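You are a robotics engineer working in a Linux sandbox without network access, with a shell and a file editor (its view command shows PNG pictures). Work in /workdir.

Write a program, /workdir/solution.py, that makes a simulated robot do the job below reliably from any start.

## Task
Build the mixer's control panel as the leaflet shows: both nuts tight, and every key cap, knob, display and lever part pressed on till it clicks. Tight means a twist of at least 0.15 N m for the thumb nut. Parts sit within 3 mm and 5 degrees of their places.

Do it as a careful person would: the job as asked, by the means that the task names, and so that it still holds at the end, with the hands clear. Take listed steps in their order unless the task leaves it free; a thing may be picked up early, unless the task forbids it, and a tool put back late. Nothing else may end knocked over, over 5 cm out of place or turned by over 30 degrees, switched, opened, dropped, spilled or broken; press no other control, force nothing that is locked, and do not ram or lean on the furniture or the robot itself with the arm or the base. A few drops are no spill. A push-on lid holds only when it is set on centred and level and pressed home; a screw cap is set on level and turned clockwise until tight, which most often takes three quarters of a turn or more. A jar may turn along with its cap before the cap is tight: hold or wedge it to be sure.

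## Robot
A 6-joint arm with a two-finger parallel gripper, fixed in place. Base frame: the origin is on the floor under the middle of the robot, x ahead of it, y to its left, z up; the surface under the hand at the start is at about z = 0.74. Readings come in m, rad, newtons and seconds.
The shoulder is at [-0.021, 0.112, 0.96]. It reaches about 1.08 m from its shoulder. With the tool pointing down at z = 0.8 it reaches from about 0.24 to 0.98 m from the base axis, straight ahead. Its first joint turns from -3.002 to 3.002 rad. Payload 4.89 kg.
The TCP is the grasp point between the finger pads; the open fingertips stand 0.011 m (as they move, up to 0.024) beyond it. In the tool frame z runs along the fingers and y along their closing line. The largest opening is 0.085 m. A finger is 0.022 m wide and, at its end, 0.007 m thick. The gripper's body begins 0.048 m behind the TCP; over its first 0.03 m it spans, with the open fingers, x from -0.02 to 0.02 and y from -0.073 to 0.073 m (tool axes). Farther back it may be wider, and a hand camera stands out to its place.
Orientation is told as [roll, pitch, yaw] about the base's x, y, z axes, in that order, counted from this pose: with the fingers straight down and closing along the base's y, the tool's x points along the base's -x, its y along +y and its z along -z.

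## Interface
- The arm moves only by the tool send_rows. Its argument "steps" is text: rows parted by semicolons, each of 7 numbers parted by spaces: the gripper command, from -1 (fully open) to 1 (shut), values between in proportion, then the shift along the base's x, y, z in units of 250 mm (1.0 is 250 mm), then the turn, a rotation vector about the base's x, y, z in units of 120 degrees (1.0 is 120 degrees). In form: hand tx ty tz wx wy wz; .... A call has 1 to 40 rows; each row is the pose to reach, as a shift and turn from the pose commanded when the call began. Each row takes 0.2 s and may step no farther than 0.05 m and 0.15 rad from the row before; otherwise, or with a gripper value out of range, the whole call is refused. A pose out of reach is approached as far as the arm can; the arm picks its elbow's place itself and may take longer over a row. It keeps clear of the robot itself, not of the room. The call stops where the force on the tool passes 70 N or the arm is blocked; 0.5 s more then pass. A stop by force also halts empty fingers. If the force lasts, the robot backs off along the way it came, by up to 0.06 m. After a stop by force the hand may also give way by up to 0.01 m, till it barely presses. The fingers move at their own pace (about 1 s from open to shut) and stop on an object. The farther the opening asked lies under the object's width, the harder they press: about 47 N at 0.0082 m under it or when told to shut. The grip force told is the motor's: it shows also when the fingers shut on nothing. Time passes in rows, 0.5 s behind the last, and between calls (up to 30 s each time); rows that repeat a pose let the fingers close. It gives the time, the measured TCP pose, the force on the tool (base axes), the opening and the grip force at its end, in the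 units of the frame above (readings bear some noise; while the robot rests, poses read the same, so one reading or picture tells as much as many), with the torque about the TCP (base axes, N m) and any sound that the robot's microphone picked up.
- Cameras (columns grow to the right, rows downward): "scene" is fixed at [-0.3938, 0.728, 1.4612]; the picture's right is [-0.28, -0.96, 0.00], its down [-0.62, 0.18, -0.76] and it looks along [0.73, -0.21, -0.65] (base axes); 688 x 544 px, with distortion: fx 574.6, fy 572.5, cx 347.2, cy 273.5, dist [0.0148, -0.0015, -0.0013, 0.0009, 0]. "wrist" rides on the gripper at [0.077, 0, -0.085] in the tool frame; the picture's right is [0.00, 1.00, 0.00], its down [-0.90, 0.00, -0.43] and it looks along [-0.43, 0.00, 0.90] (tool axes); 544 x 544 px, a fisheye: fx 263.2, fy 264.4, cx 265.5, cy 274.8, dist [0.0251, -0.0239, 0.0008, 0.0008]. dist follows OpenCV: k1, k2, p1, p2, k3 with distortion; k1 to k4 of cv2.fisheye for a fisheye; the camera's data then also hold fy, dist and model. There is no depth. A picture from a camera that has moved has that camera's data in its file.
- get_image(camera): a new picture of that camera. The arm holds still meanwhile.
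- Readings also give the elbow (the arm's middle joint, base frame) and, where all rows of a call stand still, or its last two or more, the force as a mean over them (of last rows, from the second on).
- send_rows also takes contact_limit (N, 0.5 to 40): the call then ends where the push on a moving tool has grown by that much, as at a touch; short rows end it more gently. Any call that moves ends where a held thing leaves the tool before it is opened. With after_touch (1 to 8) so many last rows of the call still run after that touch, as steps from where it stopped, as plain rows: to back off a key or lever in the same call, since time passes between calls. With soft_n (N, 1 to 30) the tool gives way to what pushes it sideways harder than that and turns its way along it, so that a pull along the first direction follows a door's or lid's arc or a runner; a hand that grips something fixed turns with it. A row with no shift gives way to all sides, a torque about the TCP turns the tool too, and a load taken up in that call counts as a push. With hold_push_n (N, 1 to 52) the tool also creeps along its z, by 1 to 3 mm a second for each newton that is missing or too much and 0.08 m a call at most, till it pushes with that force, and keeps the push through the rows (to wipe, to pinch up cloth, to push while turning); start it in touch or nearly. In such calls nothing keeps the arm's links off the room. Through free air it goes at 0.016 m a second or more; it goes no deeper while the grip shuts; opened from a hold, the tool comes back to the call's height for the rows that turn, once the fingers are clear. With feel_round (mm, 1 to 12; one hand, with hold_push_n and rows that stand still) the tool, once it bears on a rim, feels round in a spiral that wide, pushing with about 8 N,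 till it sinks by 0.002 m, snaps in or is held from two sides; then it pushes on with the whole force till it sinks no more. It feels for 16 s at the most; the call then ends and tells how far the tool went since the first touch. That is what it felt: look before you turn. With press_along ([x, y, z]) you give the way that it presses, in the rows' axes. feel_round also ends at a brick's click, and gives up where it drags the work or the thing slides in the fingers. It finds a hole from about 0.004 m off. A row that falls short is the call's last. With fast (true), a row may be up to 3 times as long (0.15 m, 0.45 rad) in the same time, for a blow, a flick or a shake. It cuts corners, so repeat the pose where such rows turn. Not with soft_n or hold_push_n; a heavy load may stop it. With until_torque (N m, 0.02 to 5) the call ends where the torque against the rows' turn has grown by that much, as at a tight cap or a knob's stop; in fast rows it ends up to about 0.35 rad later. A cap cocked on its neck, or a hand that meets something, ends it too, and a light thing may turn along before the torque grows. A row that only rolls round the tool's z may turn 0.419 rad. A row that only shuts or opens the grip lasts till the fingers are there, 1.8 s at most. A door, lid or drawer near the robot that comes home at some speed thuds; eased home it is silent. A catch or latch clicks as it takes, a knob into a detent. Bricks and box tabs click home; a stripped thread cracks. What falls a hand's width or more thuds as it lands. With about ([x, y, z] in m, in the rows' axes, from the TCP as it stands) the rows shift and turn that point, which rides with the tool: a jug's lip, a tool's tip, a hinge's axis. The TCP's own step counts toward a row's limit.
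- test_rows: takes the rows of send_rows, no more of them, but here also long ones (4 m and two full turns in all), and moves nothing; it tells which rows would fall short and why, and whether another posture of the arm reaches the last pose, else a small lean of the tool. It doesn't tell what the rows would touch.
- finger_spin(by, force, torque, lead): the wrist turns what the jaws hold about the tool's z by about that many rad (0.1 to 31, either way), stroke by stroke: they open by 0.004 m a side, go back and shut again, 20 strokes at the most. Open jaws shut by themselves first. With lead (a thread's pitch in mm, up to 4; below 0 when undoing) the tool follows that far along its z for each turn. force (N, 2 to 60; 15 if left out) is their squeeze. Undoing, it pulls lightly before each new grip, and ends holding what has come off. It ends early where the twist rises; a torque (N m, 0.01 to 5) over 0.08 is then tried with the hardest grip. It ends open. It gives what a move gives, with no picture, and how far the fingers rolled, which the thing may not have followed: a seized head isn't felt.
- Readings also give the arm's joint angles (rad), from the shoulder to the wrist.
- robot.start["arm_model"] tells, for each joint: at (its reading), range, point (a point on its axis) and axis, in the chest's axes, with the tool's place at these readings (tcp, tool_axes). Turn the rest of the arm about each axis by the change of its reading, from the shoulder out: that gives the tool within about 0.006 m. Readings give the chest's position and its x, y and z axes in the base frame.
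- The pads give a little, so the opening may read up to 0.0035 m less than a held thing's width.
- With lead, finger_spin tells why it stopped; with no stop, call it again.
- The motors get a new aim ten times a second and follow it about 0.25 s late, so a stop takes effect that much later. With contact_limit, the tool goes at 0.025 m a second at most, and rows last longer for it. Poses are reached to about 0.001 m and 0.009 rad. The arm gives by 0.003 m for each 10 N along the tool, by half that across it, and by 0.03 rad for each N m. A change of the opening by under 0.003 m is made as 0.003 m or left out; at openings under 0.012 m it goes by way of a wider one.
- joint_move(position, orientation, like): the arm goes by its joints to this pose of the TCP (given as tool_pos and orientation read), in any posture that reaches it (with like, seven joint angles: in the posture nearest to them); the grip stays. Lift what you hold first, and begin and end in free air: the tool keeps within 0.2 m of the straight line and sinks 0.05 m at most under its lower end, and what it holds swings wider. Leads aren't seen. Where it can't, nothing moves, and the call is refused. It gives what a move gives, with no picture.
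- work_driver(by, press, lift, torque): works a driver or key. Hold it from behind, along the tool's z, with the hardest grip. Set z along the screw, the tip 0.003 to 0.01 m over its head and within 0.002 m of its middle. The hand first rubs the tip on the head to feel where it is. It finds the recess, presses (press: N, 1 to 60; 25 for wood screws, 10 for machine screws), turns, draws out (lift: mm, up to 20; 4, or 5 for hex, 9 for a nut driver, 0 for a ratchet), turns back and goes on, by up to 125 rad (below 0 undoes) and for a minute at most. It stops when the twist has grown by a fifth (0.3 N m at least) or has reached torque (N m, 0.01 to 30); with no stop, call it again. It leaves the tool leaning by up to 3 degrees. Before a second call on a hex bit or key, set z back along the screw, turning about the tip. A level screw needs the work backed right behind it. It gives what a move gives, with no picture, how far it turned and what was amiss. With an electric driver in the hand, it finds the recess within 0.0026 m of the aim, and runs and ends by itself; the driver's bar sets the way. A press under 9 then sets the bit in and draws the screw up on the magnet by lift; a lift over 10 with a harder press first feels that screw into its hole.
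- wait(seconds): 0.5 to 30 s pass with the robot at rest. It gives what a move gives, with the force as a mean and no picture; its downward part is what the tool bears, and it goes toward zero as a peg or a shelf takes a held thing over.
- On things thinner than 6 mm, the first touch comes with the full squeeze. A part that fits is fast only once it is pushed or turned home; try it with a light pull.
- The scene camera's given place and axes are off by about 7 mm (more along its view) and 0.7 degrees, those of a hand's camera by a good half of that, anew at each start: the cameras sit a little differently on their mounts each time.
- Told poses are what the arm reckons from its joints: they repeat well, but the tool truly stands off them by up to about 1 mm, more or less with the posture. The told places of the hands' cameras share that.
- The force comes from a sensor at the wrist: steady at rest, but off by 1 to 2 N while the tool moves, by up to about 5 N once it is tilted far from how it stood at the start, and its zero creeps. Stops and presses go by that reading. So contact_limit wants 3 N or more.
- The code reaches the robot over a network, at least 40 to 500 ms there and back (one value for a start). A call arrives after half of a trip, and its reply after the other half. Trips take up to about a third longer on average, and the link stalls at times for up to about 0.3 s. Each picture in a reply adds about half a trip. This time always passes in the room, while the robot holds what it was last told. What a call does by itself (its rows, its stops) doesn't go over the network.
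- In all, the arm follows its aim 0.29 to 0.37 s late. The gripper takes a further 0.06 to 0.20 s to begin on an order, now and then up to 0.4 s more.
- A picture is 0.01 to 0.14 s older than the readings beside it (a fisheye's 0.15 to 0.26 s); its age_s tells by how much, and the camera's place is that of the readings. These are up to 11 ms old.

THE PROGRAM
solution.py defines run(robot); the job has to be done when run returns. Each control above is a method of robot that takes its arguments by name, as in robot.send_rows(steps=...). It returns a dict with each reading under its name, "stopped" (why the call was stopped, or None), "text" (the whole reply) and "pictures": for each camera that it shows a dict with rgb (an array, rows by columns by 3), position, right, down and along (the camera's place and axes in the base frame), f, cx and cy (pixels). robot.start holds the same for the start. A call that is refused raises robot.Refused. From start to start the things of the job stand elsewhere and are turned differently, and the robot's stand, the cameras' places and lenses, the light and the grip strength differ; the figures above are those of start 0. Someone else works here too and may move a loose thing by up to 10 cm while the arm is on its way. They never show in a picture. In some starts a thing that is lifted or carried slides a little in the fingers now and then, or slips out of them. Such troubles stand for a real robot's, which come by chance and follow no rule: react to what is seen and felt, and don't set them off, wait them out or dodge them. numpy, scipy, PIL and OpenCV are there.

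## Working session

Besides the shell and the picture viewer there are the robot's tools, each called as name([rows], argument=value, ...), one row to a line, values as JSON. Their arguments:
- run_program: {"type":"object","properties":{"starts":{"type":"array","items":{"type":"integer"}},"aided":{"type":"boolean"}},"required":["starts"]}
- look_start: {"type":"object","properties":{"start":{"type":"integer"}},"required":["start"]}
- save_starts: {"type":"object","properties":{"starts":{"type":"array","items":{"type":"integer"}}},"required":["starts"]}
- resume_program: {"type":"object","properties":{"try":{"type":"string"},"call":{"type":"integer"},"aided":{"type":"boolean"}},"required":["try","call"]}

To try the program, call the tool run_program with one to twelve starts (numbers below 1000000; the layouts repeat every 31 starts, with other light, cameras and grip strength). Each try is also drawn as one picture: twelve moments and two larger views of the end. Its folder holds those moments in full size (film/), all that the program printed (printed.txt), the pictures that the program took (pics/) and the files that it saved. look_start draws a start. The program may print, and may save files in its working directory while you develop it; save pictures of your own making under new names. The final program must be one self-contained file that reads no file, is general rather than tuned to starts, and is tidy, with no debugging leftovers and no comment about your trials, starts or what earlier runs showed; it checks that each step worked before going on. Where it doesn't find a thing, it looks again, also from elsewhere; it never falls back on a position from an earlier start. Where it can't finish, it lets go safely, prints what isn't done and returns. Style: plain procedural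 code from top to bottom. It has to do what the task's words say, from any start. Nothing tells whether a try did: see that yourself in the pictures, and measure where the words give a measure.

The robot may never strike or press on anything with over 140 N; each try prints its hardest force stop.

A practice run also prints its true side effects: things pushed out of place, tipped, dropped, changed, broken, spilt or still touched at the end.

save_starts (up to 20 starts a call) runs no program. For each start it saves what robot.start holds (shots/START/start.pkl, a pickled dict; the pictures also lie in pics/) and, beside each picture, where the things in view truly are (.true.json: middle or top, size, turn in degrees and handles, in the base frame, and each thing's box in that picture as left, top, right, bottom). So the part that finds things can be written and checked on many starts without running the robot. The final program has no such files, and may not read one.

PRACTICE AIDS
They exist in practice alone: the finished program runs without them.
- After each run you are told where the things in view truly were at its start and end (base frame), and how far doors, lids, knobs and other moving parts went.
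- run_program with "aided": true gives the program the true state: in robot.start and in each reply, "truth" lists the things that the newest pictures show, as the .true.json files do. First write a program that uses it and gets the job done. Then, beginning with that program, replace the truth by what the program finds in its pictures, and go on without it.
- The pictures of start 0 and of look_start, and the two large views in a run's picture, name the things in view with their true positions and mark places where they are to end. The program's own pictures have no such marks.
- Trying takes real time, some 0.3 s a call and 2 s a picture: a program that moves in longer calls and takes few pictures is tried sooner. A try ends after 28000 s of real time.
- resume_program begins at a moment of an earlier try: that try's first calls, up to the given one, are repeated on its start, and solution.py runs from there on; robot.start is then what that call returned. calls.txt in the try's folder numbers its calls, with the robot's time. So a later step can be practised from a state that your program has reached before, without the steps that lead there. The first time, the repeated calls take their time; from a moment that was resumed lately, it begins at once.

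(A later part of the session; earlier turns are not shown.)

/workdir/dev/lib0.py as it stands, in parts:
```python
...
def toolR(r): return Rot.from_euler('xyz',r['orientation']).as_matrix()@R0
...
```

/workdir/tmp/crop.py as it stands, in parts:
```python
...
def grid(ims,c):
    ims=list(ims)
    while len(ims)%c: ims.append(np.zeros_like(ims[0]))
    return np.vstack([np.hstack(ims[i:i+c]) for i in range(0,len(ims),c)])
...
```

View /workdir/tmp/a.png

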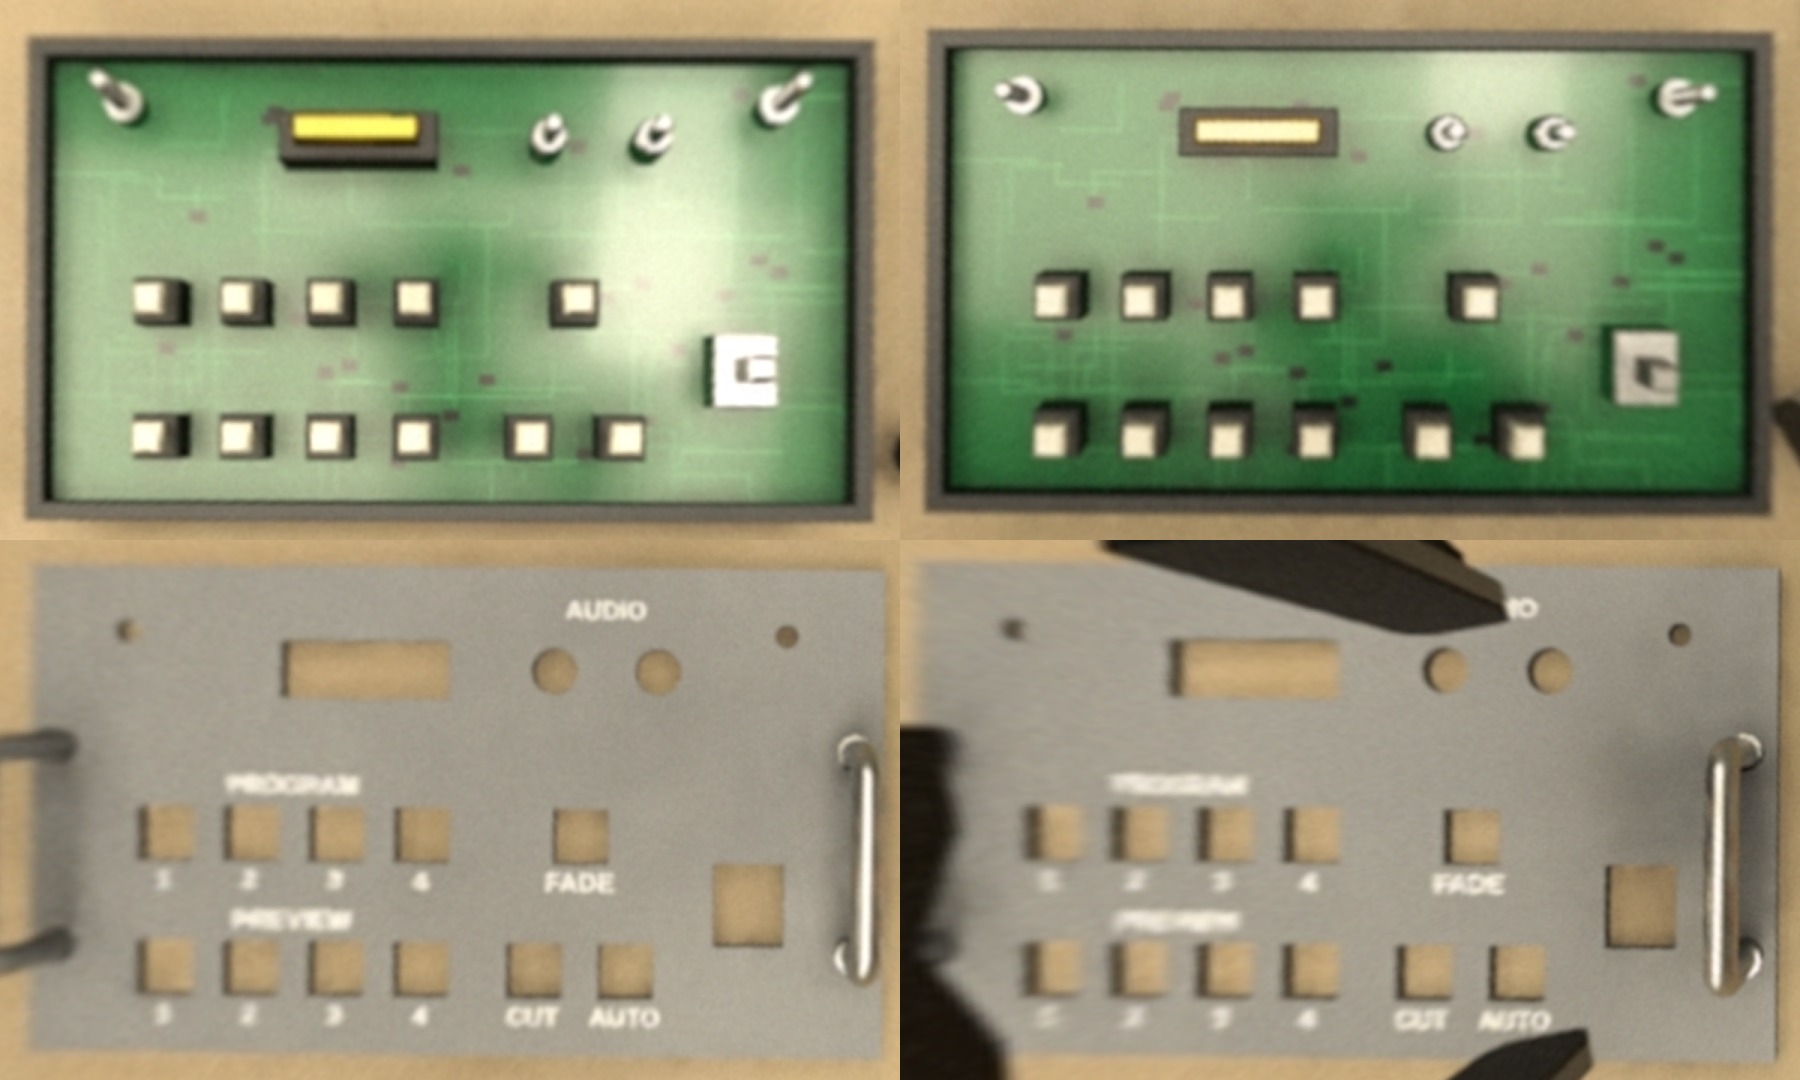

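```bash
cd /workdir; cat > dev/fitlib.py <<'E'
import numpy as np, cv2
from scipy.spatial.transform import Rotation as Rot
from scipy.optimize import least_squares
from scipy.spatial import ConvexHull
def rv(v): return Rot.from_rotvec(np.array(v,float)).as_matrix()
def Rz(a): return rv([0,0,a])
def prism(x,y,z0,z1,a,b=None,top=None,n=24):
    if b is None:
        t=np.arange(n)*2*np.pi/n; ring=lambda a: np.c_[np.cos(t),np.sin(t)]*a/2
        lo=ring(a); hi=ring(top if top else a)
    else:
        s=np.array([[1,1],[-1,1],[-1,-1],[1,-1]])/2
        lo=s*[a,b]; hi=s*([a-top,b-top] if top else [a,b])
    return np.r_[np.c_[lo+[x,y],np.full(len(lo),z0)],np.c_[hi+[x,y],np.full(len(lo),z1)]]
def pix(K,d):
    r=np.hypot(d[...,0],d[...,1])+1e-12;th=np.arctan2(r,d[...,2]);k=K[4:]
    td=th*(1+k[0]*th**2+k[1]*th**4+k[2]*th**6+k[3]*th**8)/r
    return np.stack([K[2]+K[0]*td*d[...,0],K[3]+K[1]*td*d[...,1]],-1)
def Kof(p): return np.array([p['f'],p['fy'],p['cx'],p['cy'],*p['dist']])
def campose(p):
    return Rot.from_matrix(np.stack([p['right'],p['down'],p['along']],1)).as_matrix(),np.array(p['position'])*1000
def hidden(eye,P,solids,eps=0.3):
    h=np.zeros(len(P),bool); D=P-eye; L=np.linalg.norm(D,axis=1)
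    for V in solids:
        E=ConvexHull(V).equations
        a=E[:,:3]@eye+E[:,3]+0.05; b=D@E[:,:3].T
        t=-a/np.where(np.abs(b)<1e-9,1e-9,b)
        t0=np.where(b<0,t,0).max(1); t1=np.where(b>=0,t,9).min(1)
        h|=(t0<t1)&(t0<1-eps/L)
    return h
def search(img,uv,n,reach):
    s=np.arange(-reach-1,reach+1.01,.5); t=np.c_[-n[:,1],n[:,0]]
    prof=0
    for o in (-1,0,1):
        q=(uv+o*t)[:,None]+s[None,:,None]*n[:,None]
        prof=prof+cv2.remap(img,q[...,0].astype('f4'),q[...,1].astype('f4'),cv2.INTER_CUBIC)
    g=np.linalg.norm(prof[:,2:]-prof[:,:-2],axis=2)/3; s=s[1:-1]
    pk=(g[:,1:-1]>=g[:,:-2])&(g[:,1:-1]>g[:,2:])
    sc=g[:,1:-1]*pk*np.exp(-.5*(s[1:-1]/reach)**2*2)
    i=sc.argmax(1)+1; r=np.arange(len(uv))
    a,b,c=g[r,i-1],g[r,i],g[r,i+1]
    return s[i]+.25*(a-c)/np.minimum(a-2*b+c,-1e-6), np.where(sc.max(1)>0,b,0)
def samples(edges,Rc,c,K,step=3):
    """edges: list of (V, mode); returns (solid,i,j,alpha)"""
    out=[]
    for k,(V,mode) in enumerate(edges):
        d=(V-c)@Rc
        if d[:,2].min()<5: continue
        n=len(V)//2
        sil=cv2.convexHull((d[:,:2]/d[:,2:]*1000).astype('f4'),returnPoints=False).ravel()
        sil=[(a,b) for a,b in zip(sil,np.roll(sil,-1))]
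        top=[(n+i,n+(i+1)%n) for i in range(n)]
        issil=lambda e: e in sil or e[::-1] in sil
        es={'sil':sil,'top':top,'far':[e for e in top if issil(e)],'both':sil+[e for e in top if not issil(e)],'hole':[e for e in top if not issil(e)],'all':None}[mode]
        if es is None: es=sil+[e for e in top if not issil(e)]
        uv=pix(K,d)
        for a,b in es:
            L=np.linalg.norm(uv[a]-uv[b])
            if n>4: al=[.5] if L>1 else []
            else: al=np.linspace(2/L,1-2/L,max(1,int((L-4)/step)+1)+2)[1:-1] if L>5 else []
            out+=[(k,a,b,x) for x in al]
    return np.array(out).reshape(-1,4)
def points(edges,sm):
    off=np.cumsum([0]+[len(V) for V,_ in edges]); A=np.vstack([V for V,_ in edges])
    k=off[sm[:,0].astype(int)]; a=A[k+sm[:,1].astype(int)]; b=A[k+sm[:,2].astype(int)]
    return a+(b-a)*sm[:,3:],(b-a)/np.linalg.norm(b-a,axis=1,keepdims=True)
def gripper(w):
    out=[np.array([[x,y,z] for x in(-22,22) for y in(-75,75) for z in(-100,-45)])]
    for s in(1,-1):
        out.append(np.array([[x,s*y,z] for x in(-13,13) for y,z in((w/2-1.5,26-13*(w/85)**2),(w/2+9,26-13*(w/85)**2),(w/2-1.5,-50),(w/2+32,-50))]))
    return out
NOM=np.array([[0,-.9035,-.4286],[1,0,0],[0,-.4286,.9035]]); NOM=Rot.from_matrix(NOM).as_matrix(); NOMP=np.array([77,0,-85.])
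def adjust(views,model,P,free,camfn,reaches=(6,4,3,2,2),gam=1.0,verbose=True):
    """model(P,view)->(edges,blockers) in world mm"""
    P=dict(P)
    for reach in reaches:
        obs=[]
        for v in views:
            Rc,c,K=camfn(P,v); edges,blk=model(P,v)
            sm=samples(edges,Rc,c,K); X,T=points(edges,sm)
            Rt=Rc@NOM.T; pt=c-Rt@NOMP
            uv=pix(K,(X-c)@Rc)
            ok=~hidden(c,X,blk+[g@Rt.T+pt for g in gripper(v['w'])])&(np.linalg.norm(uv-K[2:4],axis=1)<262)&(uv>8).all(1)&(uv<535).all(1)
            sm,X,T,uv=sm[ok],X[ok],T[ok],uv[ok]
            t=pix(K,(X+T*.1-c)@Rc)-uv; t/=np.linalg.norm(t,axis=1,keepdims=True); n=np.c_[t[:,1],-t[:,0]]
            img=((v['rgb']/255.)**gam*255).astype('f4')
            o,g=search(img,uv,n,reach); ok=g>5
            obs.append((sm[ok],(uv+o[:,None]*n)[ok],n[ok],np.minimum(g[ok]/25,1)))
        def res(x,split=False):
            Q={**P,**dict(zip(free,x))}; out=[]
            for v,(sm,uv,n,w) in zip(views,obs):
                Rc,c,K=camfn(Q,v); X,_=points(model(Q,v)[0],sm)
                out.append(((pix(K,(X-c)@Rc)-uv)*n).sum(1)*(1 if split else w))
            return out if split else np.concatenate(out+[(x-x0)*0.02])
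        x0=np.array([P[k] for k in free],float)
        s=least_squares(res,x0,loss='cauchy',f_scale=reach/6,max_nfev=12,x_scale='jac')
        P.update(zip(free,s.x))
    r=res(s.x,True)
    if verbose: print('mad',np.round([np.median(np.abs(x)) for x in r],2),'all',np.median(np.abs(np.concatenate(r))).round(3)); print({k:round(float(P[k]),2) for k in free})
    return P,obs,r
def draw(v,model,P,camfn,obs,centre,half,n=600):
    Rc,c,K=camfn(P,v); d=centre-c; D=np.linalg.norm(d); d=d/D
    r=-(Rc[:,0]-d*(Rc[:,0]@d));r/=np.linalg.norm(r);dn=np.cross(d,r)
    X,Y=np.meshgrid(np.linspace(-half,half,n),np.linspace(-half,half,n))
    uv=pix(K,(centre+X[...,None]*r+Y[...,None]*dn-c)@Rc).astype('f4')
    im=cv2.remap(v['rgb'][:,:,::-1],uv[...,0],uv[...,1],cv2.INTER_CUBIC)
    W,_=points(model(P,v)[0],obs[0]); W=W-c; W=W/(W@d)[:,None]*D
    for x,y in zip(W@r,W@dn): cv2.circle(im,(int((x/half+1)/2*(n-1)*16),int((y/half+1)/2*(n-1)*16)),16,(255,0,255),-1,cv2.LINE_AA,4)
    return im
E
cat > tmp/ba1.py <<'E'
import pickle,sys
sys.path.insert(0,'dev');sys.path.insert(0,'tmp')
from fitlib import *
from lib0 import toolR
from crop import grid
def load(f):
    L=pickle.load(open(f,'rb')); V=[]
    for r in L:
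        p=r['pictures']['wrist']
        V.append(dict(rgb=p['rgb'],K=Kof(p),cam=campose(p),tool=(toolR(r['pose']),np.array(r['pose']['tool_pos'])*1000),w=r['pose']['grip_width']*1000,tag=r['tag'],target=r['target']*1000,j=r['pose']['joint angles']))
    return V
def camfn(P,v):
    Rc,c=v['cam']; Rt=Rc@NOM.T
    e=(v['tool'][1]+Rt@NOMP)-c
    return Rt@rv(np.array([P['rx'],P['ry'],P['rz']])/1000)@NOM, c+Rt@[P['tx'],P['ty'],P['tz']]+P['mix']*e, v['K']+[P['df'],P['df'],P['dcx'],P['dcy'],P['dk']/1000,0,0,0]
def keys(P): return [(P['kx']+i*P['kp'],y) for y in(P['y1'],P['y2']) for i in range(4)]+[(P['fx'],P['y1']),(P['cx'],P['y2']),(P['ax'],P['y2'])]
def chassis(P,v):
    E=[(prism(0,0,0,P['rim'],P['L'],P['W']),'far')]; B=[]
    B+=[prism(0,s*77,0,P['rim']-.5,279,5) for s in(1,-1)]+[prism(s*137,0,0,P['rim']-.5,5,159) for s in(1,-1)]
    for x,y in keys(P):
        E+=[(prism(x,y,P['pcb'],P['bz'],P['bw'],P['bw']),'sil'),(prism(x,y,P['bz'],P['pz'],P['pw'],P['pw']),'top')]
    E+=[(prism(P['hx'],P['hy'],P['pcb'],P['hz'],P['hl'],P['hw']),'sil'),(prism(P['hx'],P['hy'],P['hz'],P['gz'],P['gl'],P['gw']),'top')]
    E+=[(prism(P['lx'],P['ly'],P['pcb'],P['lz'],P['lw'],P['lw']),'top'),(prism(P['lx'],P['ly'],P['lz'],P['qz'],P['qw'],P['qw']),'top')]
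    B+=[V for V,_ in E[1:]]
    for x in (P['s1'],P['s2']): E+=[(prism(x,P['sy'],P['pcb'],P['cz'],P['cw']),'top'),(prism(x,P['sy'],P['cz'],P['sz'],P['sw']),'sil')]
    for x in (-P['ux'],P['ux']): E+=[(prism(x,P['uy'],P['pcb'],P['vz'],P['vw']),'top'),(prism(x,P['uy'],P['vz'],P['uz'],P['uw']),'sil')]
    B+=[V for V,_ in E[-8:]]
    R=Rz(np.radians(P['yaw'])); t=np.array([P['X'],P['Y'],P['Z']])
    return [(V@R.T+t,m) for V,m in E],[V@R.T+t for V in B]
P0=dict(rx=0,ry=0,rz=0,tx=0,ty=0,tz=0,mix=0,df=0,dcx=0,dcy=0,dk=0,X=362,Y=570,Z=740,yaw=-40,L=280,W=160,rim=30,pcb=22,bz=32,bw=16,pz=38,pw=9,kx=-96,kp=28,y1=-7,y2=-52,fx=42,cx=26,ax=56,hx=-30,hy=48,hz=32,hl=52,hw=15,gz=37,gl=40,gw=6,lx=96,ly=-30,lz=32,lw=22,qz=42,qw=8,s1=32,s2=66,sy=48,cz=31,cw=12,sz=42,sw=6,ux=110,uy=60,vz=30,vw=12,uz=48,uw=6)
if __name__=='__main__':
    V=load('runs/005_start0/log.pkl')[:15]
    cam='rx ry rz tx ty tz X Y yaw'.split()
    P,obs,r=adjust(V[:4],chassis,P0,cam+['bz','pz','rim'],camfn,(8,6,4,3))
    P,obs,r=adjust(V,chassis,P,cam+['bz','pz','rim','pcb'],camfn,(6,4,3))
    geo=[k for k in P0 if k not in cam+'mix df dcx dcy dk Z rim'.split()]
    P,obs,r=adjust(V,chassis,P,cam+geo,camfn,(4,3,2))
    pickle.dump(P,open('tmp/P1.pkl','wb'))
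    cv2.imwrite('tmp/a.png',grid([draw(V[i],chassis,P,camfn,obs[i],V[i]['target'],h) for i,h in((4,70),(7,70),(9,70),(10,60),(11,60),(14,60))],3))
    for ex in (['mix'],['df','dcx','dcy','dk'],['mix','df','dcx','dcy','dk']):
        adjust(V,chassis,P,cam+ex,camfn,(2,2))
    for g in (1.5,2.2): adjust(V,chassis,P,cam+geo+['mix'],camfn,(2,2),gam=g)
E
time python3 tmp/ba1.py
```

```text
mad [1.23 0.6  0.56 0.67] all 0.733
{'rx': -15.68, 'ry': 37.78, 'rz': -23.38, 'tx': -9.16, 'ty': -4.38, 'tz': 3.3, 'X': 360.36, 'Y': 567.47, 'yaw': -38.77, 'bz': 23.16, 'pz': 36.07, 'rim': 24.81}
mad [1.23 0.75 0.67 0.74 1.22 1.42 1.14 1.27 1.29 1.46 1.27 1.61 0.98 1.38
 1.21] all 1.122
{'rx': -8.74, 'ry': 31.12, 'rz': -22.76, 'tx': -7.38, 'ty': -3.04, 'tz': 4.24, 'X': 360.15, 'Y': 567.76, 'yaw': -38.81, 'bz': 23.69, 'pz': 34.88, 'rim': 24.56, 'pcb': 23.69}
mad [0.31 0.28 0.26 0.27 0.52 0.33 0.37 0.28 0.45 0.29 1.01 1.13 1.29 0.9
 0.88] all 0.387
{'rx': -1.54, 'ry': -0.76, 'rz': -3.18, 'tx': -1.38, 'ty': -0.67, 'tz': 10.85, 'X': 359.16, 'Y': 566.36, 'yaw': -40.03, 'L': 269.11, 'W': 154.75, 'pcb': 19.32, 'bz': 19.06, 'bw': 15.62, 'pz': 32.46, 'pw': 9.73, 'kx': -95.99, 'kp': 28.21, 'y1': -5.41, 'y2': -49.58, 'fx': 40.47, 'cx': 26.13, 'ax': 55.46, 'hx': -30.47, 'hy': 49.28, 'hz': 24.55, 'hl': 53.01, 'hw': 16.28, 'gz': 33.28, 'gl': 38.52, 'gw': 6.97, 'lx': 95.41, 'ly': -28.42, 'lz': 29.58, 'lw': 20.21, 'qz': 40.19, 'qw': 8.4, 's1': 31.84, 's2': 66.0, 'sy': 48.98, 'cz': 28.01, 'cw': 10.3, 'sz': 38.61, 'sw': 4.64, 'ux': 107.94, 'uy': 60.86, 'vz': 25.99, 'vw': 12.26, 'uz': 43.7, 'uw': 4.77}
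mad [0.29 0.3  0.28 0.29 0.82 0.33 0.41 0.27 0.47 0.29 0.9  0.93 1.17 0.83
 0.91] all 0.401
{'rx': -1.33, 'ry': -1.76, 'rz': -2.44, 'tx': -1.16, 'ty': -0.58, 'tz': 10.99, 'X': 359.05, 'Y': 566.28, 'yaw': -40.07, 'mix': -0.1}
mad [0.31 0.25 0.26 0.26 0.83 0.33 0.42 0.27 0.48 0.29 0.85 0.86 1.19 0.86
 0.93] all 0.401
{'rx': -2.64, 'ry': -0.59, 'rz': -3.03, 'tx': -1.43, 'ty': -0.53, 'tz': 11.37, 'X': 359.15, 'Y': 566.38, 'yaw': -40.07, 'df': -0.84, 'dcx': 0.42, 'dcy': -0.26, 'dk': 1.28}
mad [0.3  0.26 0.27 0.28 0.82 0.34 0.41 0.26 0.49 0.3  0.84 0.88 1.19 0.82
 0.93] all 0.407
{'rx': -2.66, 'ry': -0.68, 'rz': -3.07, 'tx': -1.35, 'ty': -0.53, 'tz': 11.43, 'X': 359.09, 'Y': 566.33, 'yaw': -40.07, 'mix': -0.07, 'df': -0.82, 'dcx': 0.43, 'dcy': -0.29, 'dk': 1.28}
mad [0.18 0.24 0.22 0.25 0.2  0.18 0.2  0.28 0.22 0.15 0.87 0.81 1.37 1.06
 1.08] all 0.266
{'rx': -0.66, 'ry': -2.31, 'rz': -2.18, 'tx': -1.22, 'ty': -0.39, 'tz': 11.37, 'X': 359.22, 'Y': 566.56, 'yaw': -40.09, 'L': 268.73, 'W': 154.6, 'pcb': 18.55, 'bz': 18.12, 'bw': 15.02, 'pz': 33.8, 'pw': 9.17, 'kx': -95.04, 'kp': 27.98, 'y1': -5.03, 'y2': -49.02, 'fx': 40.89, 'cx': 25.95, 'ax': 55.92, 'hx': -30.28, 'hy': 49.3, 'hz': 26.08, 'hl': 52.56, 'hw': 16.62, 'gz': 33.47, 'gl': 38.78, 'gw': 6.17, 'lx': 95.43, 'ly': -28.62, 'lz': 28.9, 'lw': 19.73, 'qz': 39.9, 'qw': 8.87, 's1': 31.89, 's2': 66.11, 'sy': 49.07, 'cz': 27.36, 'cw': 10.03, 'sz': 37.19, 'sw': 4.7, 'ux': 108.01, 'uy': 60.91, 'vz': 25.25, 'vw': 12.04, 'uz': 43.66, 'uw': 5.43, 'mix': 0.18}
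mad [0.17 0.27 0.21 0.21 0.28 0.21 0.2  0.29 0.24 0.17 0.76 1.02 1.01 1.15
 0.75] all 0.267
{'rx': -0.44, 'ry': -2.83, 'rz': -2.12, 'tx': -1.05, 'ty': -0.34, 'tz': 12.29, 'X': 359.02, 'Y': 566.37, 'yaw': -40.09, 'L': 268.31, 'W': 154.39, 'pcb': 17.56, 'bz': 17.73, 'bw': 15.27, 'pz': 32.98, 'pw': 8.83, 'kx': -95.19, 'kp': 28.02, 'y1': -5.03, 'y2': -49.01, 'fx': 40.84, 'cx': 25.92, 'ax': 55.91, 'hx': -29.93, 'hy': 48.99, 'hz': 27.85, 'hl': 52.18, 'hw': 16.17, 'gz': 34.1, 'gl': 38.0, 'gw': 5.82, 'lx': 95.49, 'ly': -28.62, 'lz': 28.23, 'lw': 19.49, 'qz': 39.16, 'qw': 8.71, 's1': 31.95, 's2': 66.02, 'sy': 49.01, 'cz': 27.76, 'cw': 9.93, 'sz': 36.18, 'sw': 5.46, 'ux': 108.0, 'uy': 60.89, 'vz': 24.75, 'vw': 11.8, 'uz': 41.4, 'uw': 5.6, 'mix': -0.04}
real	1m46.959s
user	2m6.154s
sys	0m0.447s
```

View /workdir/tmp/a.png

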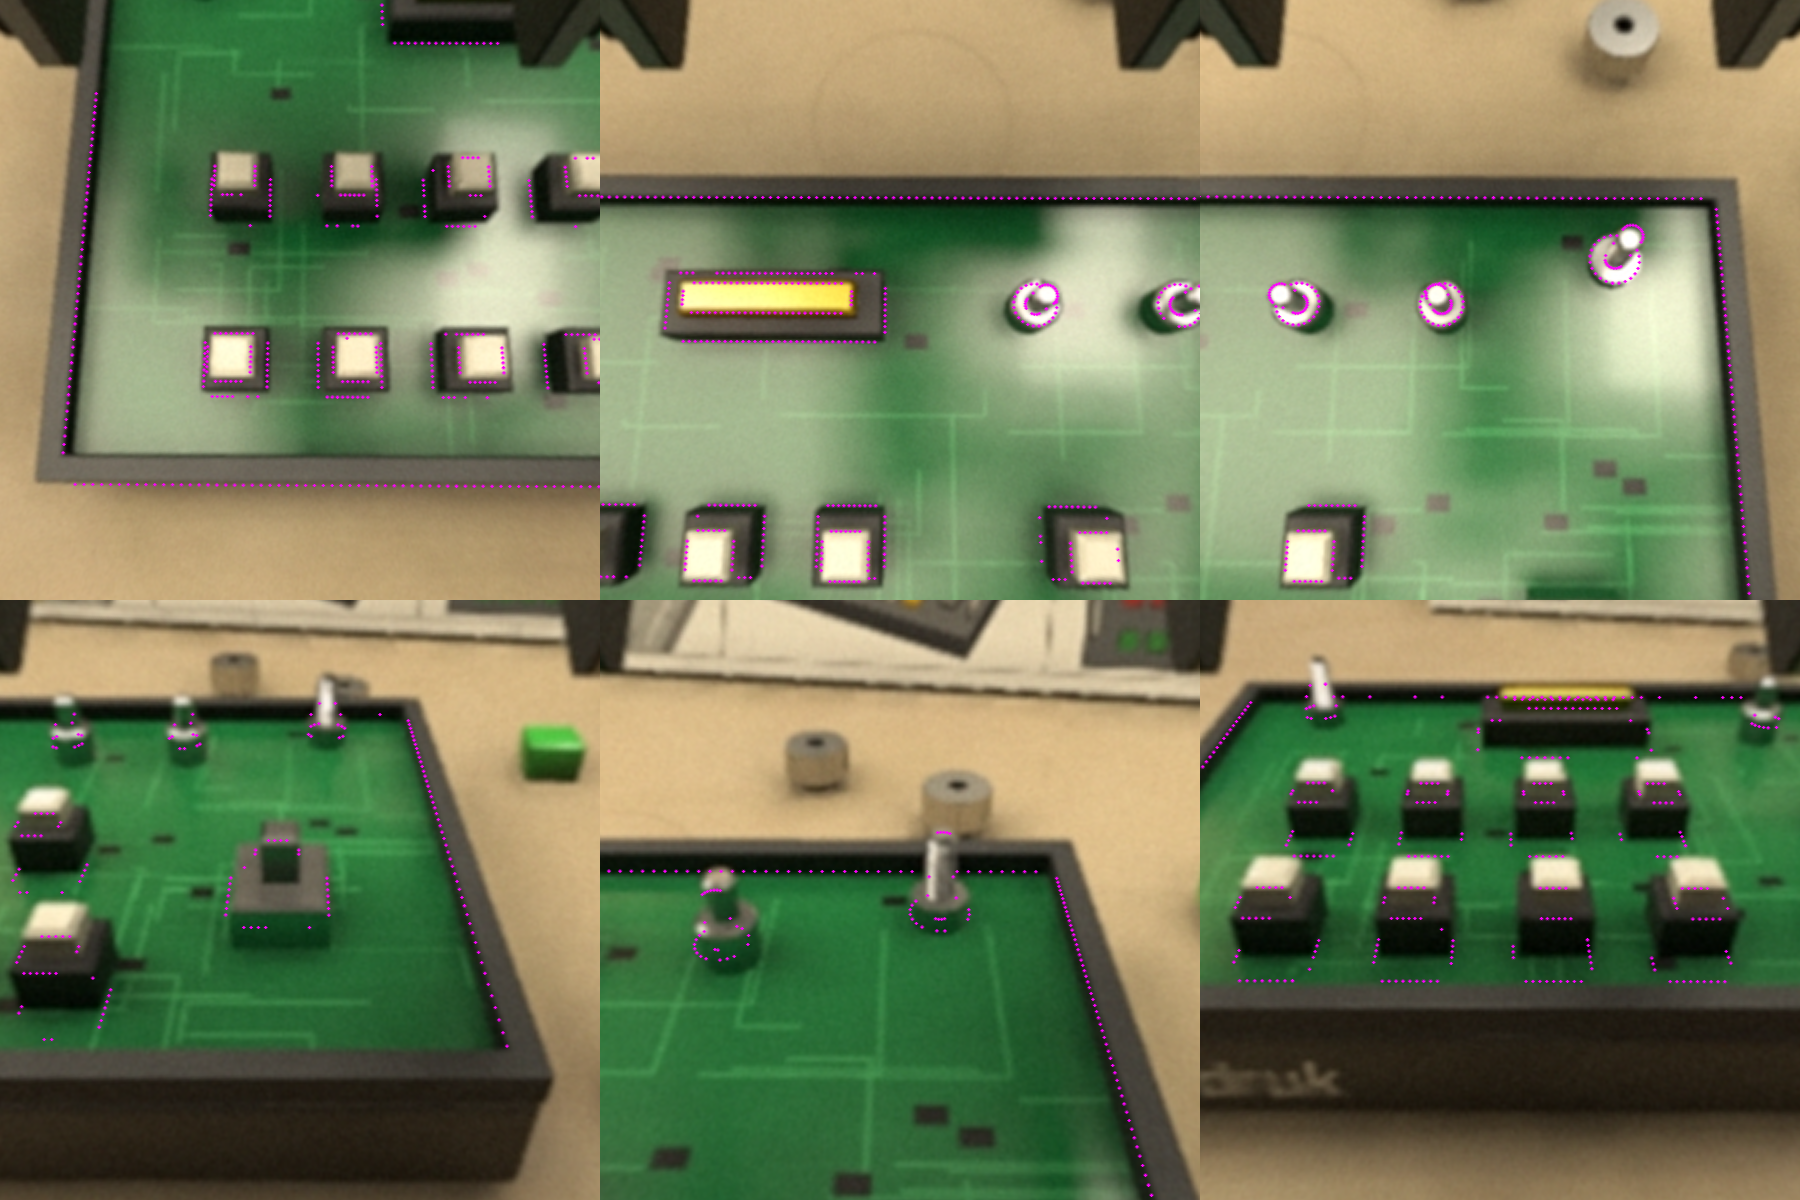

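```bash
cd /workdir; python3 - <<'E'
import re
s=open('dev/fitlib.py').read()
s=s.replace("def search(img,uv,n,reach):","def search(img,uv,n,reach,pol):")
s=s.replace("g=np.linalg.norm(prof[:,2:]-prof[:,:-2],axis=2)/3; s=s[1:-1]","d=prof[:,2:]-prof[:,:-2]; g=np.linalg.norm(d,axis=2)/3*(d.sum(2)*pol[:,None]<=0); s=s[1:-1]")
s=s.replace("        d=(V-c)@Rc\n        if d[:,2].min()<5","        mode=mode.rstrip('+-'); d=(V-c)@Rc\n        if d[:,2].min()<5")
s=s.replace("            o,g=search(img,uv,n,reach)","""            ks=sm[:,0].astype(int); pol=np.array([{'+':1,'-':-1}.get(m[-1],0) for _,m in edges])[ks]
            mid=np.array([V[len(V)//2:].mean(0) if m.startswith(('top','hole')) else V.mean(0) for V,m in edges])[ks]
            n*=np.sign(((uv-pix(K,(X+(mid-X)*.05-c)@Rc))*n).sum(1))[:,None]
            o,g=search(img,uv,n,reach,pol)""")
open('dev/fitlib.py','w').write(s)
s=open('tmp/ba1.py').read()
s=s.replace("P['W']),'far')","P['W']),'far-')").replace("P['bw']),'sil')","P['bw']),'sil-')").replace("P['pw']),'top')","P['pw']),'top+')").replace("P['hw']),'sil')","P['hw']),'sil-')").replace("P['gw']),'top')","P['gw']),'top+')").replace("P['lw']),'top')","P['lw']),'top+')").replace("P['cw']),'top')","P['cw']),'top+')").replace("P['vw']),'top')","P['vw']),'top+')")
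s=s[:s.index("if __name__")]+'''
def blobs(v,P):
    Rc,c,K=camfn(P,v); R=Rz(np.radians(P['yaw'])); t=np.array([P['X'],P['Y'],P['Z']]); out=[]
    for k,(x,y) in enumerate(keys(P)):
        X,Y=np.meshgrid(np.arange(-48,49)/4,np.arange(-48,49)/4)
        W=np.stack([X+x,Y+y,0*X+P['pz']],-1)@R.T+t
        uv=pix(K,(W-c)@Rc).astype('f4')
        Rt=Rc@NOM.T; pt=c-Rt@NOMP
        if hidden(c,W[::48,::48].reshape(-1,3),[g@Rt.T+pt for g in gripper(v['w'])]).any() or np.linalg.norm(uv[48,48]-K[2:4])>220: continue
        g=cv2.remap(v['rgb'][:,:,0].astype('f4'),uv[...,0],uv[...,1],cv2.INTER_CUBIC)
        sc=cv2.blur(g,(35,35))*1.8-cv2.blur(g,(53,53))*1.8
        sc=sc[20:-20,20:-20]; i,j=np.unravel_index(sc.argmax(),sc.shape)
        out.append((k,uv[i+20,j+20]))
    return out
if __name__=='__main__':
    V=load('runs/005_start0/log.pkl')[:15]
    cam='rx ry rz tx ty tz X Y yaw'.split()
    P=dict(P0); free=cam+['pz','kx','kp','y1','y2','fx','cx','ax']; free.remove('X'); free.remove('Y')
    for it in range(3):
        B=[blobs(v,P) for v in V]
        def res(x):
            Q={**P,**dict(zip(free,x))}; R=Rz(np.radians(Q['yaw'])); W=np.c_[keys(Q),np.full(11,Q['pz'])]@R.T+[Q['X'],Q['Y'],Q['Z']]; o=[]
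            for v,b in zip(V,B):
                Rc,c,K=camfn(Q,v); o+=[pix(K,(W[k]-c)@Rc)-uv for k,uv in b]
            return np.ravel(o)
        s=least_squares(res,[P[k] for k in free],loss='cauchy',f_scale=1); P.update(zip(free,s.x))
        print(np.median(np.abs(s.fun)),{k:round(float(P[k]),2) for k in free})
    P.update(pcb=P['pz']-16,bz=P['pz']-6,rim=30)
    P,obs,r=adjust(V,chassis,P,'bz rim pcb X Y hz gz lz qz cz vz'.split(),camfn,(6,4,3),gam=1.5)
    geo=[k for k in P0 if k not in cam+'mix df dcx dcy dk Z'.split()]
    P,obs,r=adjust(V,chassis,P,cam+geo,camfn,(3,2,2),gam=1.5)
    pickle.dump(P,open('tmp/P1.pkl','wb'))
    cv2.imwrite('tmp/a.png',grid([draw(V[i],chassis,P,camfn,obs[i],V[i]['target'],h,500) for i,h in((4,70),(7,70),(9,70),(10,60),(11,60),(14,60))],3))
    for ex in (['mix'],['df','dcx','dcy','dk'],['mix','df','dcx','dcy','dk']):
        adjust(V,chassis,P,cam+ex+['Z'],camfn,(2,),gam=1.5)
'''
open('tmp/ba1.py','w').write(s)
E
time python3 tmp/ba1.py
```

```text
0.216449284920202 {'rx': -4.79, 'ry': -3.8, 'rz': -2.45, 'tx': -0.93, 'ty': -1.23, 'tz': 2.4, 'yaw': -40.09, 'pz': 42.91, 'kx': -95.0, 'kp': 28.02, 'y1': -9.59, 'y2': -53.62, 'fx': 40.96, 'cx': 26.03, 'ax': 56.03}
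0.23729807568604144 {'rx': -2.01, 'ry': -1.86, 'rz': -2.15, 'tx': -1.3, 'ty': -0.68, 'tz': 2.51, 'yaw': -40.09, 'pz': 42.86, 'kx': -95.0, 'kp': 27.98, 'y1': -9.51, 'y2': -53.58, 'fx': 40.88, 'cx': 25.89, 'ax': 56.02}
0.17807031017422048 {'rx': -2.59, 'ry': -1.86, 'rz': -2.14, 'tx': -1.29, 'ty': -0.77, 'tz': 2.5, 'yaw': -40.09, 'pz': 42.88, 'kx': -95.02, 'kp': 27.98, 'y1': -9.5, 'y2': -53.58, 'fx': 40.83, 'cx': 25.91, 'ax': 56.02}
mad [0.72 0.65 0.64 0.63 0.61 0.79 0.66 0.82 0.69 0.81 0.5  0.53 0.56 0.48
 0.57] all 0.65
{'bz': 36.57, 'rim': 32.97, 'pcb': 28.43, 'X': 361.9, 'Y': 569.64, 'hz': 27.17, 'gz': 41.06, 'lz': 35.97, 'qz': 41.74, 'cz': 34.95, 'vz': 32.01}
mad [0.22 0.2  0.24 0.23 0.16 0.2  0.25 0.3  0.14 0.23 0.32 0.23 0.18 0.17
 0.34] all 0.22
{'rx': -0.91, 'ry': -2.23, 'rz': -2.11, 'tx': -1.17, 'ty': -0.44, 'tz': 2.59, 'X': 360.99, 'Y': 568.57, 'yaw': -40.09, 'L': 279.96, 'W': 160.29, 'rim': 33.43, 'pcb': 27.27, 'bz': 37.7, 'bw': 14.96, 'pz': 42.74, 'pw': 9.22, 'kx': -95.07, 'kp': 27.96, 'y1': -7.87, 'y2': -51.87, 'fx': 40.85, 'cx': 25.87, 'ax': 55.88, 'hx': -29.64, 'hy': 47.63, 'hz': 26.87, 'hl': 52.54, 'hw': 18.52, 'gz': 42.69, 'gl': 40.08, 'gw': 6.2, 'lx': 95.36, 'ly': -28.51, 'lz': 37.86, 'lw': 19.81, 'qz': 41.66, 'qw': 8.13, 's1': 31.85, 's2': 66.19, 'sy': 46.92, 'cz': 36.26, 'cw': 11.3, 'sz': 43.96, 'sw': 5.0, 'ux': 108.01, 'uy': 58.03, 'vz': 34.15, 'vw': 12.03, 'uz': 48.44, 'uw': 5.21}
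mad [0.2  0.22 0.23 0.2  0.17 0.2  0.24 0.27 0.17 0.19 0.31 0.29 0.15 0.16
 0.33] all 0.213
{'rx': -1.02, 'ry': -2.03, 'rz': -2.48, 'tx': -1.42, 'ty': -0.49, 'tz': 2.92, 'X': 361.42, 'Y': 568.96, 'yaw': -40.07, 'mix': 0.49, 'Z': 739.29}
mad [0.2  0.24 0.25 0.21 0.15 0.21 0.24 0.29 0.13 0.26 0.34 0.23 0.16 0.17
 0.36] all 0.221
{'rx': -0.54, 'ry': -3.07, 'rz': -1.99, 'tx': -1.06, 'ty': -0.46, 'tz': 2.41, 'X': 360.97, 'Y': 568.52, 'yaw': -40.09, 'df': 0.44, 'dcx': -0.11, 'dcy': 0.24, 'dk': -0.74, 'Z': 739.95}
mad [0.19 0.23 0.23 0.21 0.17 0.2  0.24 0.25 0.17 0.2  0.32 0.27 0.15 0.16
 0.33] all 0.211
{'rx': -1.97, 'ry': -2.89, 'rz': -2.84, 'tx': -1.36, 'ty': -0.46, 'tz': 2.86, 'X': 361.4, 'Y': 568.93, 'yaw': -40.07, 'mix': 0.47, 'df': 0.21, 'dcx': 0.3, 'dcy': 0.22, 'dk': -0.58, 'Z': 739.28}
real	0m32.432s
user	0m39.403s
sys	0m0.237s
```

View /workdir/tmp/a.png

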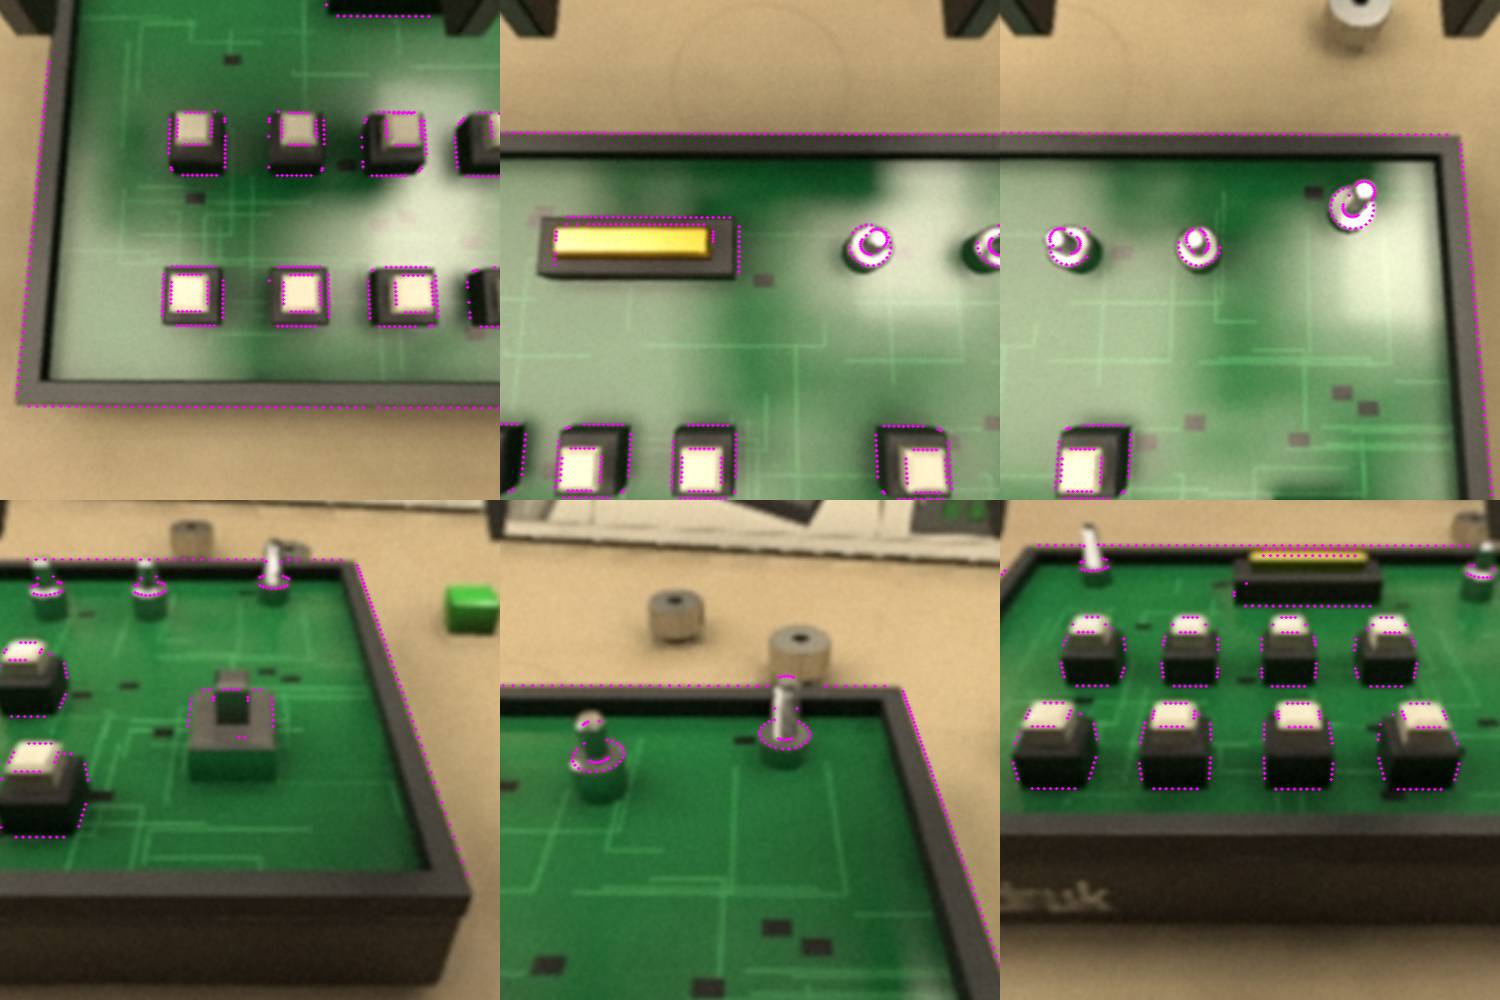

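```bash
cd /workdir; cat > tmp/c2.py <<'E'
import sys
sys.path.insert(0,'tmp')
from ba1 import *
np.set_printoptions(linewidth=200,suppress=True,precision=2)
V=load('runs/005_start0/log.pkl')
for v in V[:26]:
    Rc,c=v['cam']; Rt=Rc@NOM.T; R,t=v['tool']; J=Rz(-v['j'][0])
    print(np.array(v['j']), J@(c-Rt@NOMP-t), J@Rot.from_matrix(Rt@R.T).as_rotvec()*1000)
for s in range(12):
    d=pickle.load(open(f'shots/{s}/start.pkl','rb')); Rc,c=campose(d['pictures']['wrist']); Rt=Rc@NOM.T; R=toolR(d); t=np.array(d['tool_pos'])*1000; J=Rz(-d['joint angles'][0])
    a=d['arm_model']
    print(s,J@(c-Rt@NOMP-t), J@Rot.from_matrix(Rt@R.T).as_rotvec()*1000, J@(np.array(a['tcp'])*1000+[0,0,960]-t), J@Rot.from_matrix(np.array(a['tool_axes']).T@R.T).as_rotvec()*1000)
E
python3 tmp/c2.py
```

```text
[0.87 0.54 0.   1.52 2.06 1.57 0.  ] [-0.82  0.38  0.98] [ 0.01  1.65 -0.57]
[ 0.93  0.48  0.    1.61  2.09  1.57 -1.52] [-1.09  0.39  1.  ] [1.29 0.91 0.38]
[0.82 0.45 0.   1.65 2.11 1.57 1.52] [-1.16 -0.53  0.82] [-2.98  1.55 -0.04]
[0.85 0.4  0.   1.73 2.13 1.57 2.59] [-1.78 -0.06  1.08] [-1.93  3.91 -1.39]
[1.   0.64 0.   1.59 2.23 1.57 0.12] [-0.68  0.39  0.76] [-0.66 -0.85  0.48]
[0.98 0.8  0.   1.29 2.09 1.57 0.11] [-0.76 -0.03  0.87] [-0.49  1.   -0.35]
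[0.87 0.6  0.   1.66 2.26 1.57 0.  ] [-0.86  0.32  0.77] [-0.61 -0.99 -0.4 ]
[0.87 0.76 0.   1.37 2.13 1.57 0.  ] [-0.69  0.12  1.05] [-0.2   1.21 -0.46]
[ 0.75  0.58  0.    1.7   2.28  1.57 -0.12] [-0.67  0.01  0.67] [-0.62  0.93 -0.41]
[ 0.76  0.74  0.    1.41  2.14  1.57 -0.11] [-0.83  0.01  1.05] [-0.62  1.15  0.48]
[ 0.65  0.47  0.    2.26  3.33  1.44 -0.18] [-0.49  0.22  1.08] [-2.38  1.28 -0.84]
[ 0.69  0.59  0.    2.    3.2   1.46 -0.15] [-0.43 -0.19  1.  ] [-1.25  0.4  -0.34]
[0.93 0.63 0.   1.93 3.17 1.6  0.05] [-0.23  0.09  0.99] [-0.6   0.69  0.24]
[1.05 0.67 0.   1.84 3.11 1.67 0.15] [-0.29  0.1   1.1 ] [-0.44  1.69  0.56]
[0.99 0.5  0.   2.2  3.31 1.64 0.1 ] [-0.5   0.52  0.96] [-0.45  1.97  0.26]
[ 1.21  1.38  0.    0.05  1.63  1.56 -0.08] [-0.33  0.22  0.82] [1.12 0.06 0.9 ]
[ 1.23  1.12  0.    0.7   1.85  1.58 -0.06] [-0.86  0.76  1.12] [0.89 0.25 0.56]
[ 1.03  0.91  0.    1.15  2.05  0.94 -1.57] [-0.93  0.62  1.05] [ 1.81  2.08 -0.31]
[ 1.27  0.88  0.    1.24  2.15  1.58 -0.08] [-0.72  0.67  0.59] [-0.05  1.25 -0.75]
[1.36 0.76 0.   1.78 3.12 1.87 0.45] [-0.19  0.3   0.96] [-0.48  0.09  1.2 ]
[ 1.22  0.68  0.    1.65  2.35  1.57 -0.1 ] [-0.53  0.78  1.16] [0.77 0.95 0.12]
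[1.33 0.64 0.   2.1  3.3  1.87 0.45] [-0.34  0.39  0.81] [-0.69  1.62 -0.64]
[ 0.71  0.94  0.    1.13  2.09  1.58 -0.1 ] [-0.85  0.26  0.64] [-0.81 -0.35  0.79]
[0.79 0.8  0.   1.71 3.08 1.85 0.41] [-0.43 -0.19  1.04] [-1.59  1.55 -0.15]
[ 0.47  1.1   0.    0.81  1.94  1.58 -0.12] [-0.93  0.04  0.83] [-1.61 -0.13 -0.64]
[0.54 0.89 0.   1.5  2.97 1.84 0.4 ] [-0.28 -0.12  1.06] [-1.47  1.26  0.16]
0 [-1.   -0.25  0.93] [-2.5   1.27 -0.77] [0. 0. 0.] [-0.15  0.48 -0.2 ]
1 [-0.52 -1.35  1.51] [-0.09 -0.2  -0.7 ] [0.  0.  0.1] [ 0.44 -0.62 -1.  ]
2 [ 0.6  -0.88  0.97] [-1.23 -3.09 -0.19] [0.3  0.04 0.  ] [-0.19 -0.83  0.8 ]
3 [0.65 0.77 1.  ] [-1.22 -0.56 -0.9 ] [0.09 0.27 0.  ] [-0.67 -0.01 -0.7 ]
4 [-0.62  0.49  1.55] [-0.16 -1.78 -1.52] [ 0.1  -0.02  0.1 ] [ 0.24  0.61 -0.4 ]
5 [ 0.75 -0.99  1.19] [-0.71 -4.46 -0.91] [0.  0.  0.1] [ 0.19 -0.68  0.7 ]
6 [-0.23 -0.9   1.14] [-1.31 -3.6  -2.96] [-0.04 -0.2  -0.1 ] [ 0.   -1.02 -0.7 ]
7 [-0.43 -0.26  0.99] [-2.31 -1.36  0.27] [ 0.21 -0.07  0.  ] [-0.58 -0.98 -1.2 ]
8 [-0.18 -1.35  0.94] [-1.12  0.76  0.34] [-0.08 -0.05 -0.1 ] [-0.12 -0.19  0.4 ]
9 [-0.05  0.86  1.08] [-2.57  1.    0.54] [-0.07  0.07  0.  ] [-0.68  0.89 -0.3 ]
10 [-0.54 -0.82  1.3 ] [-1.33 -0.31  0.52] [0.22 0.02 0.  ] [ 0.11 -0.17  0.1 ]
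11 [-0.88 -0.28 -0.22] [ 2.1   0.66 -0.51] [ 0.06 -0.29  0.  ] [ 0.1   0.53 -1.4 ]
```

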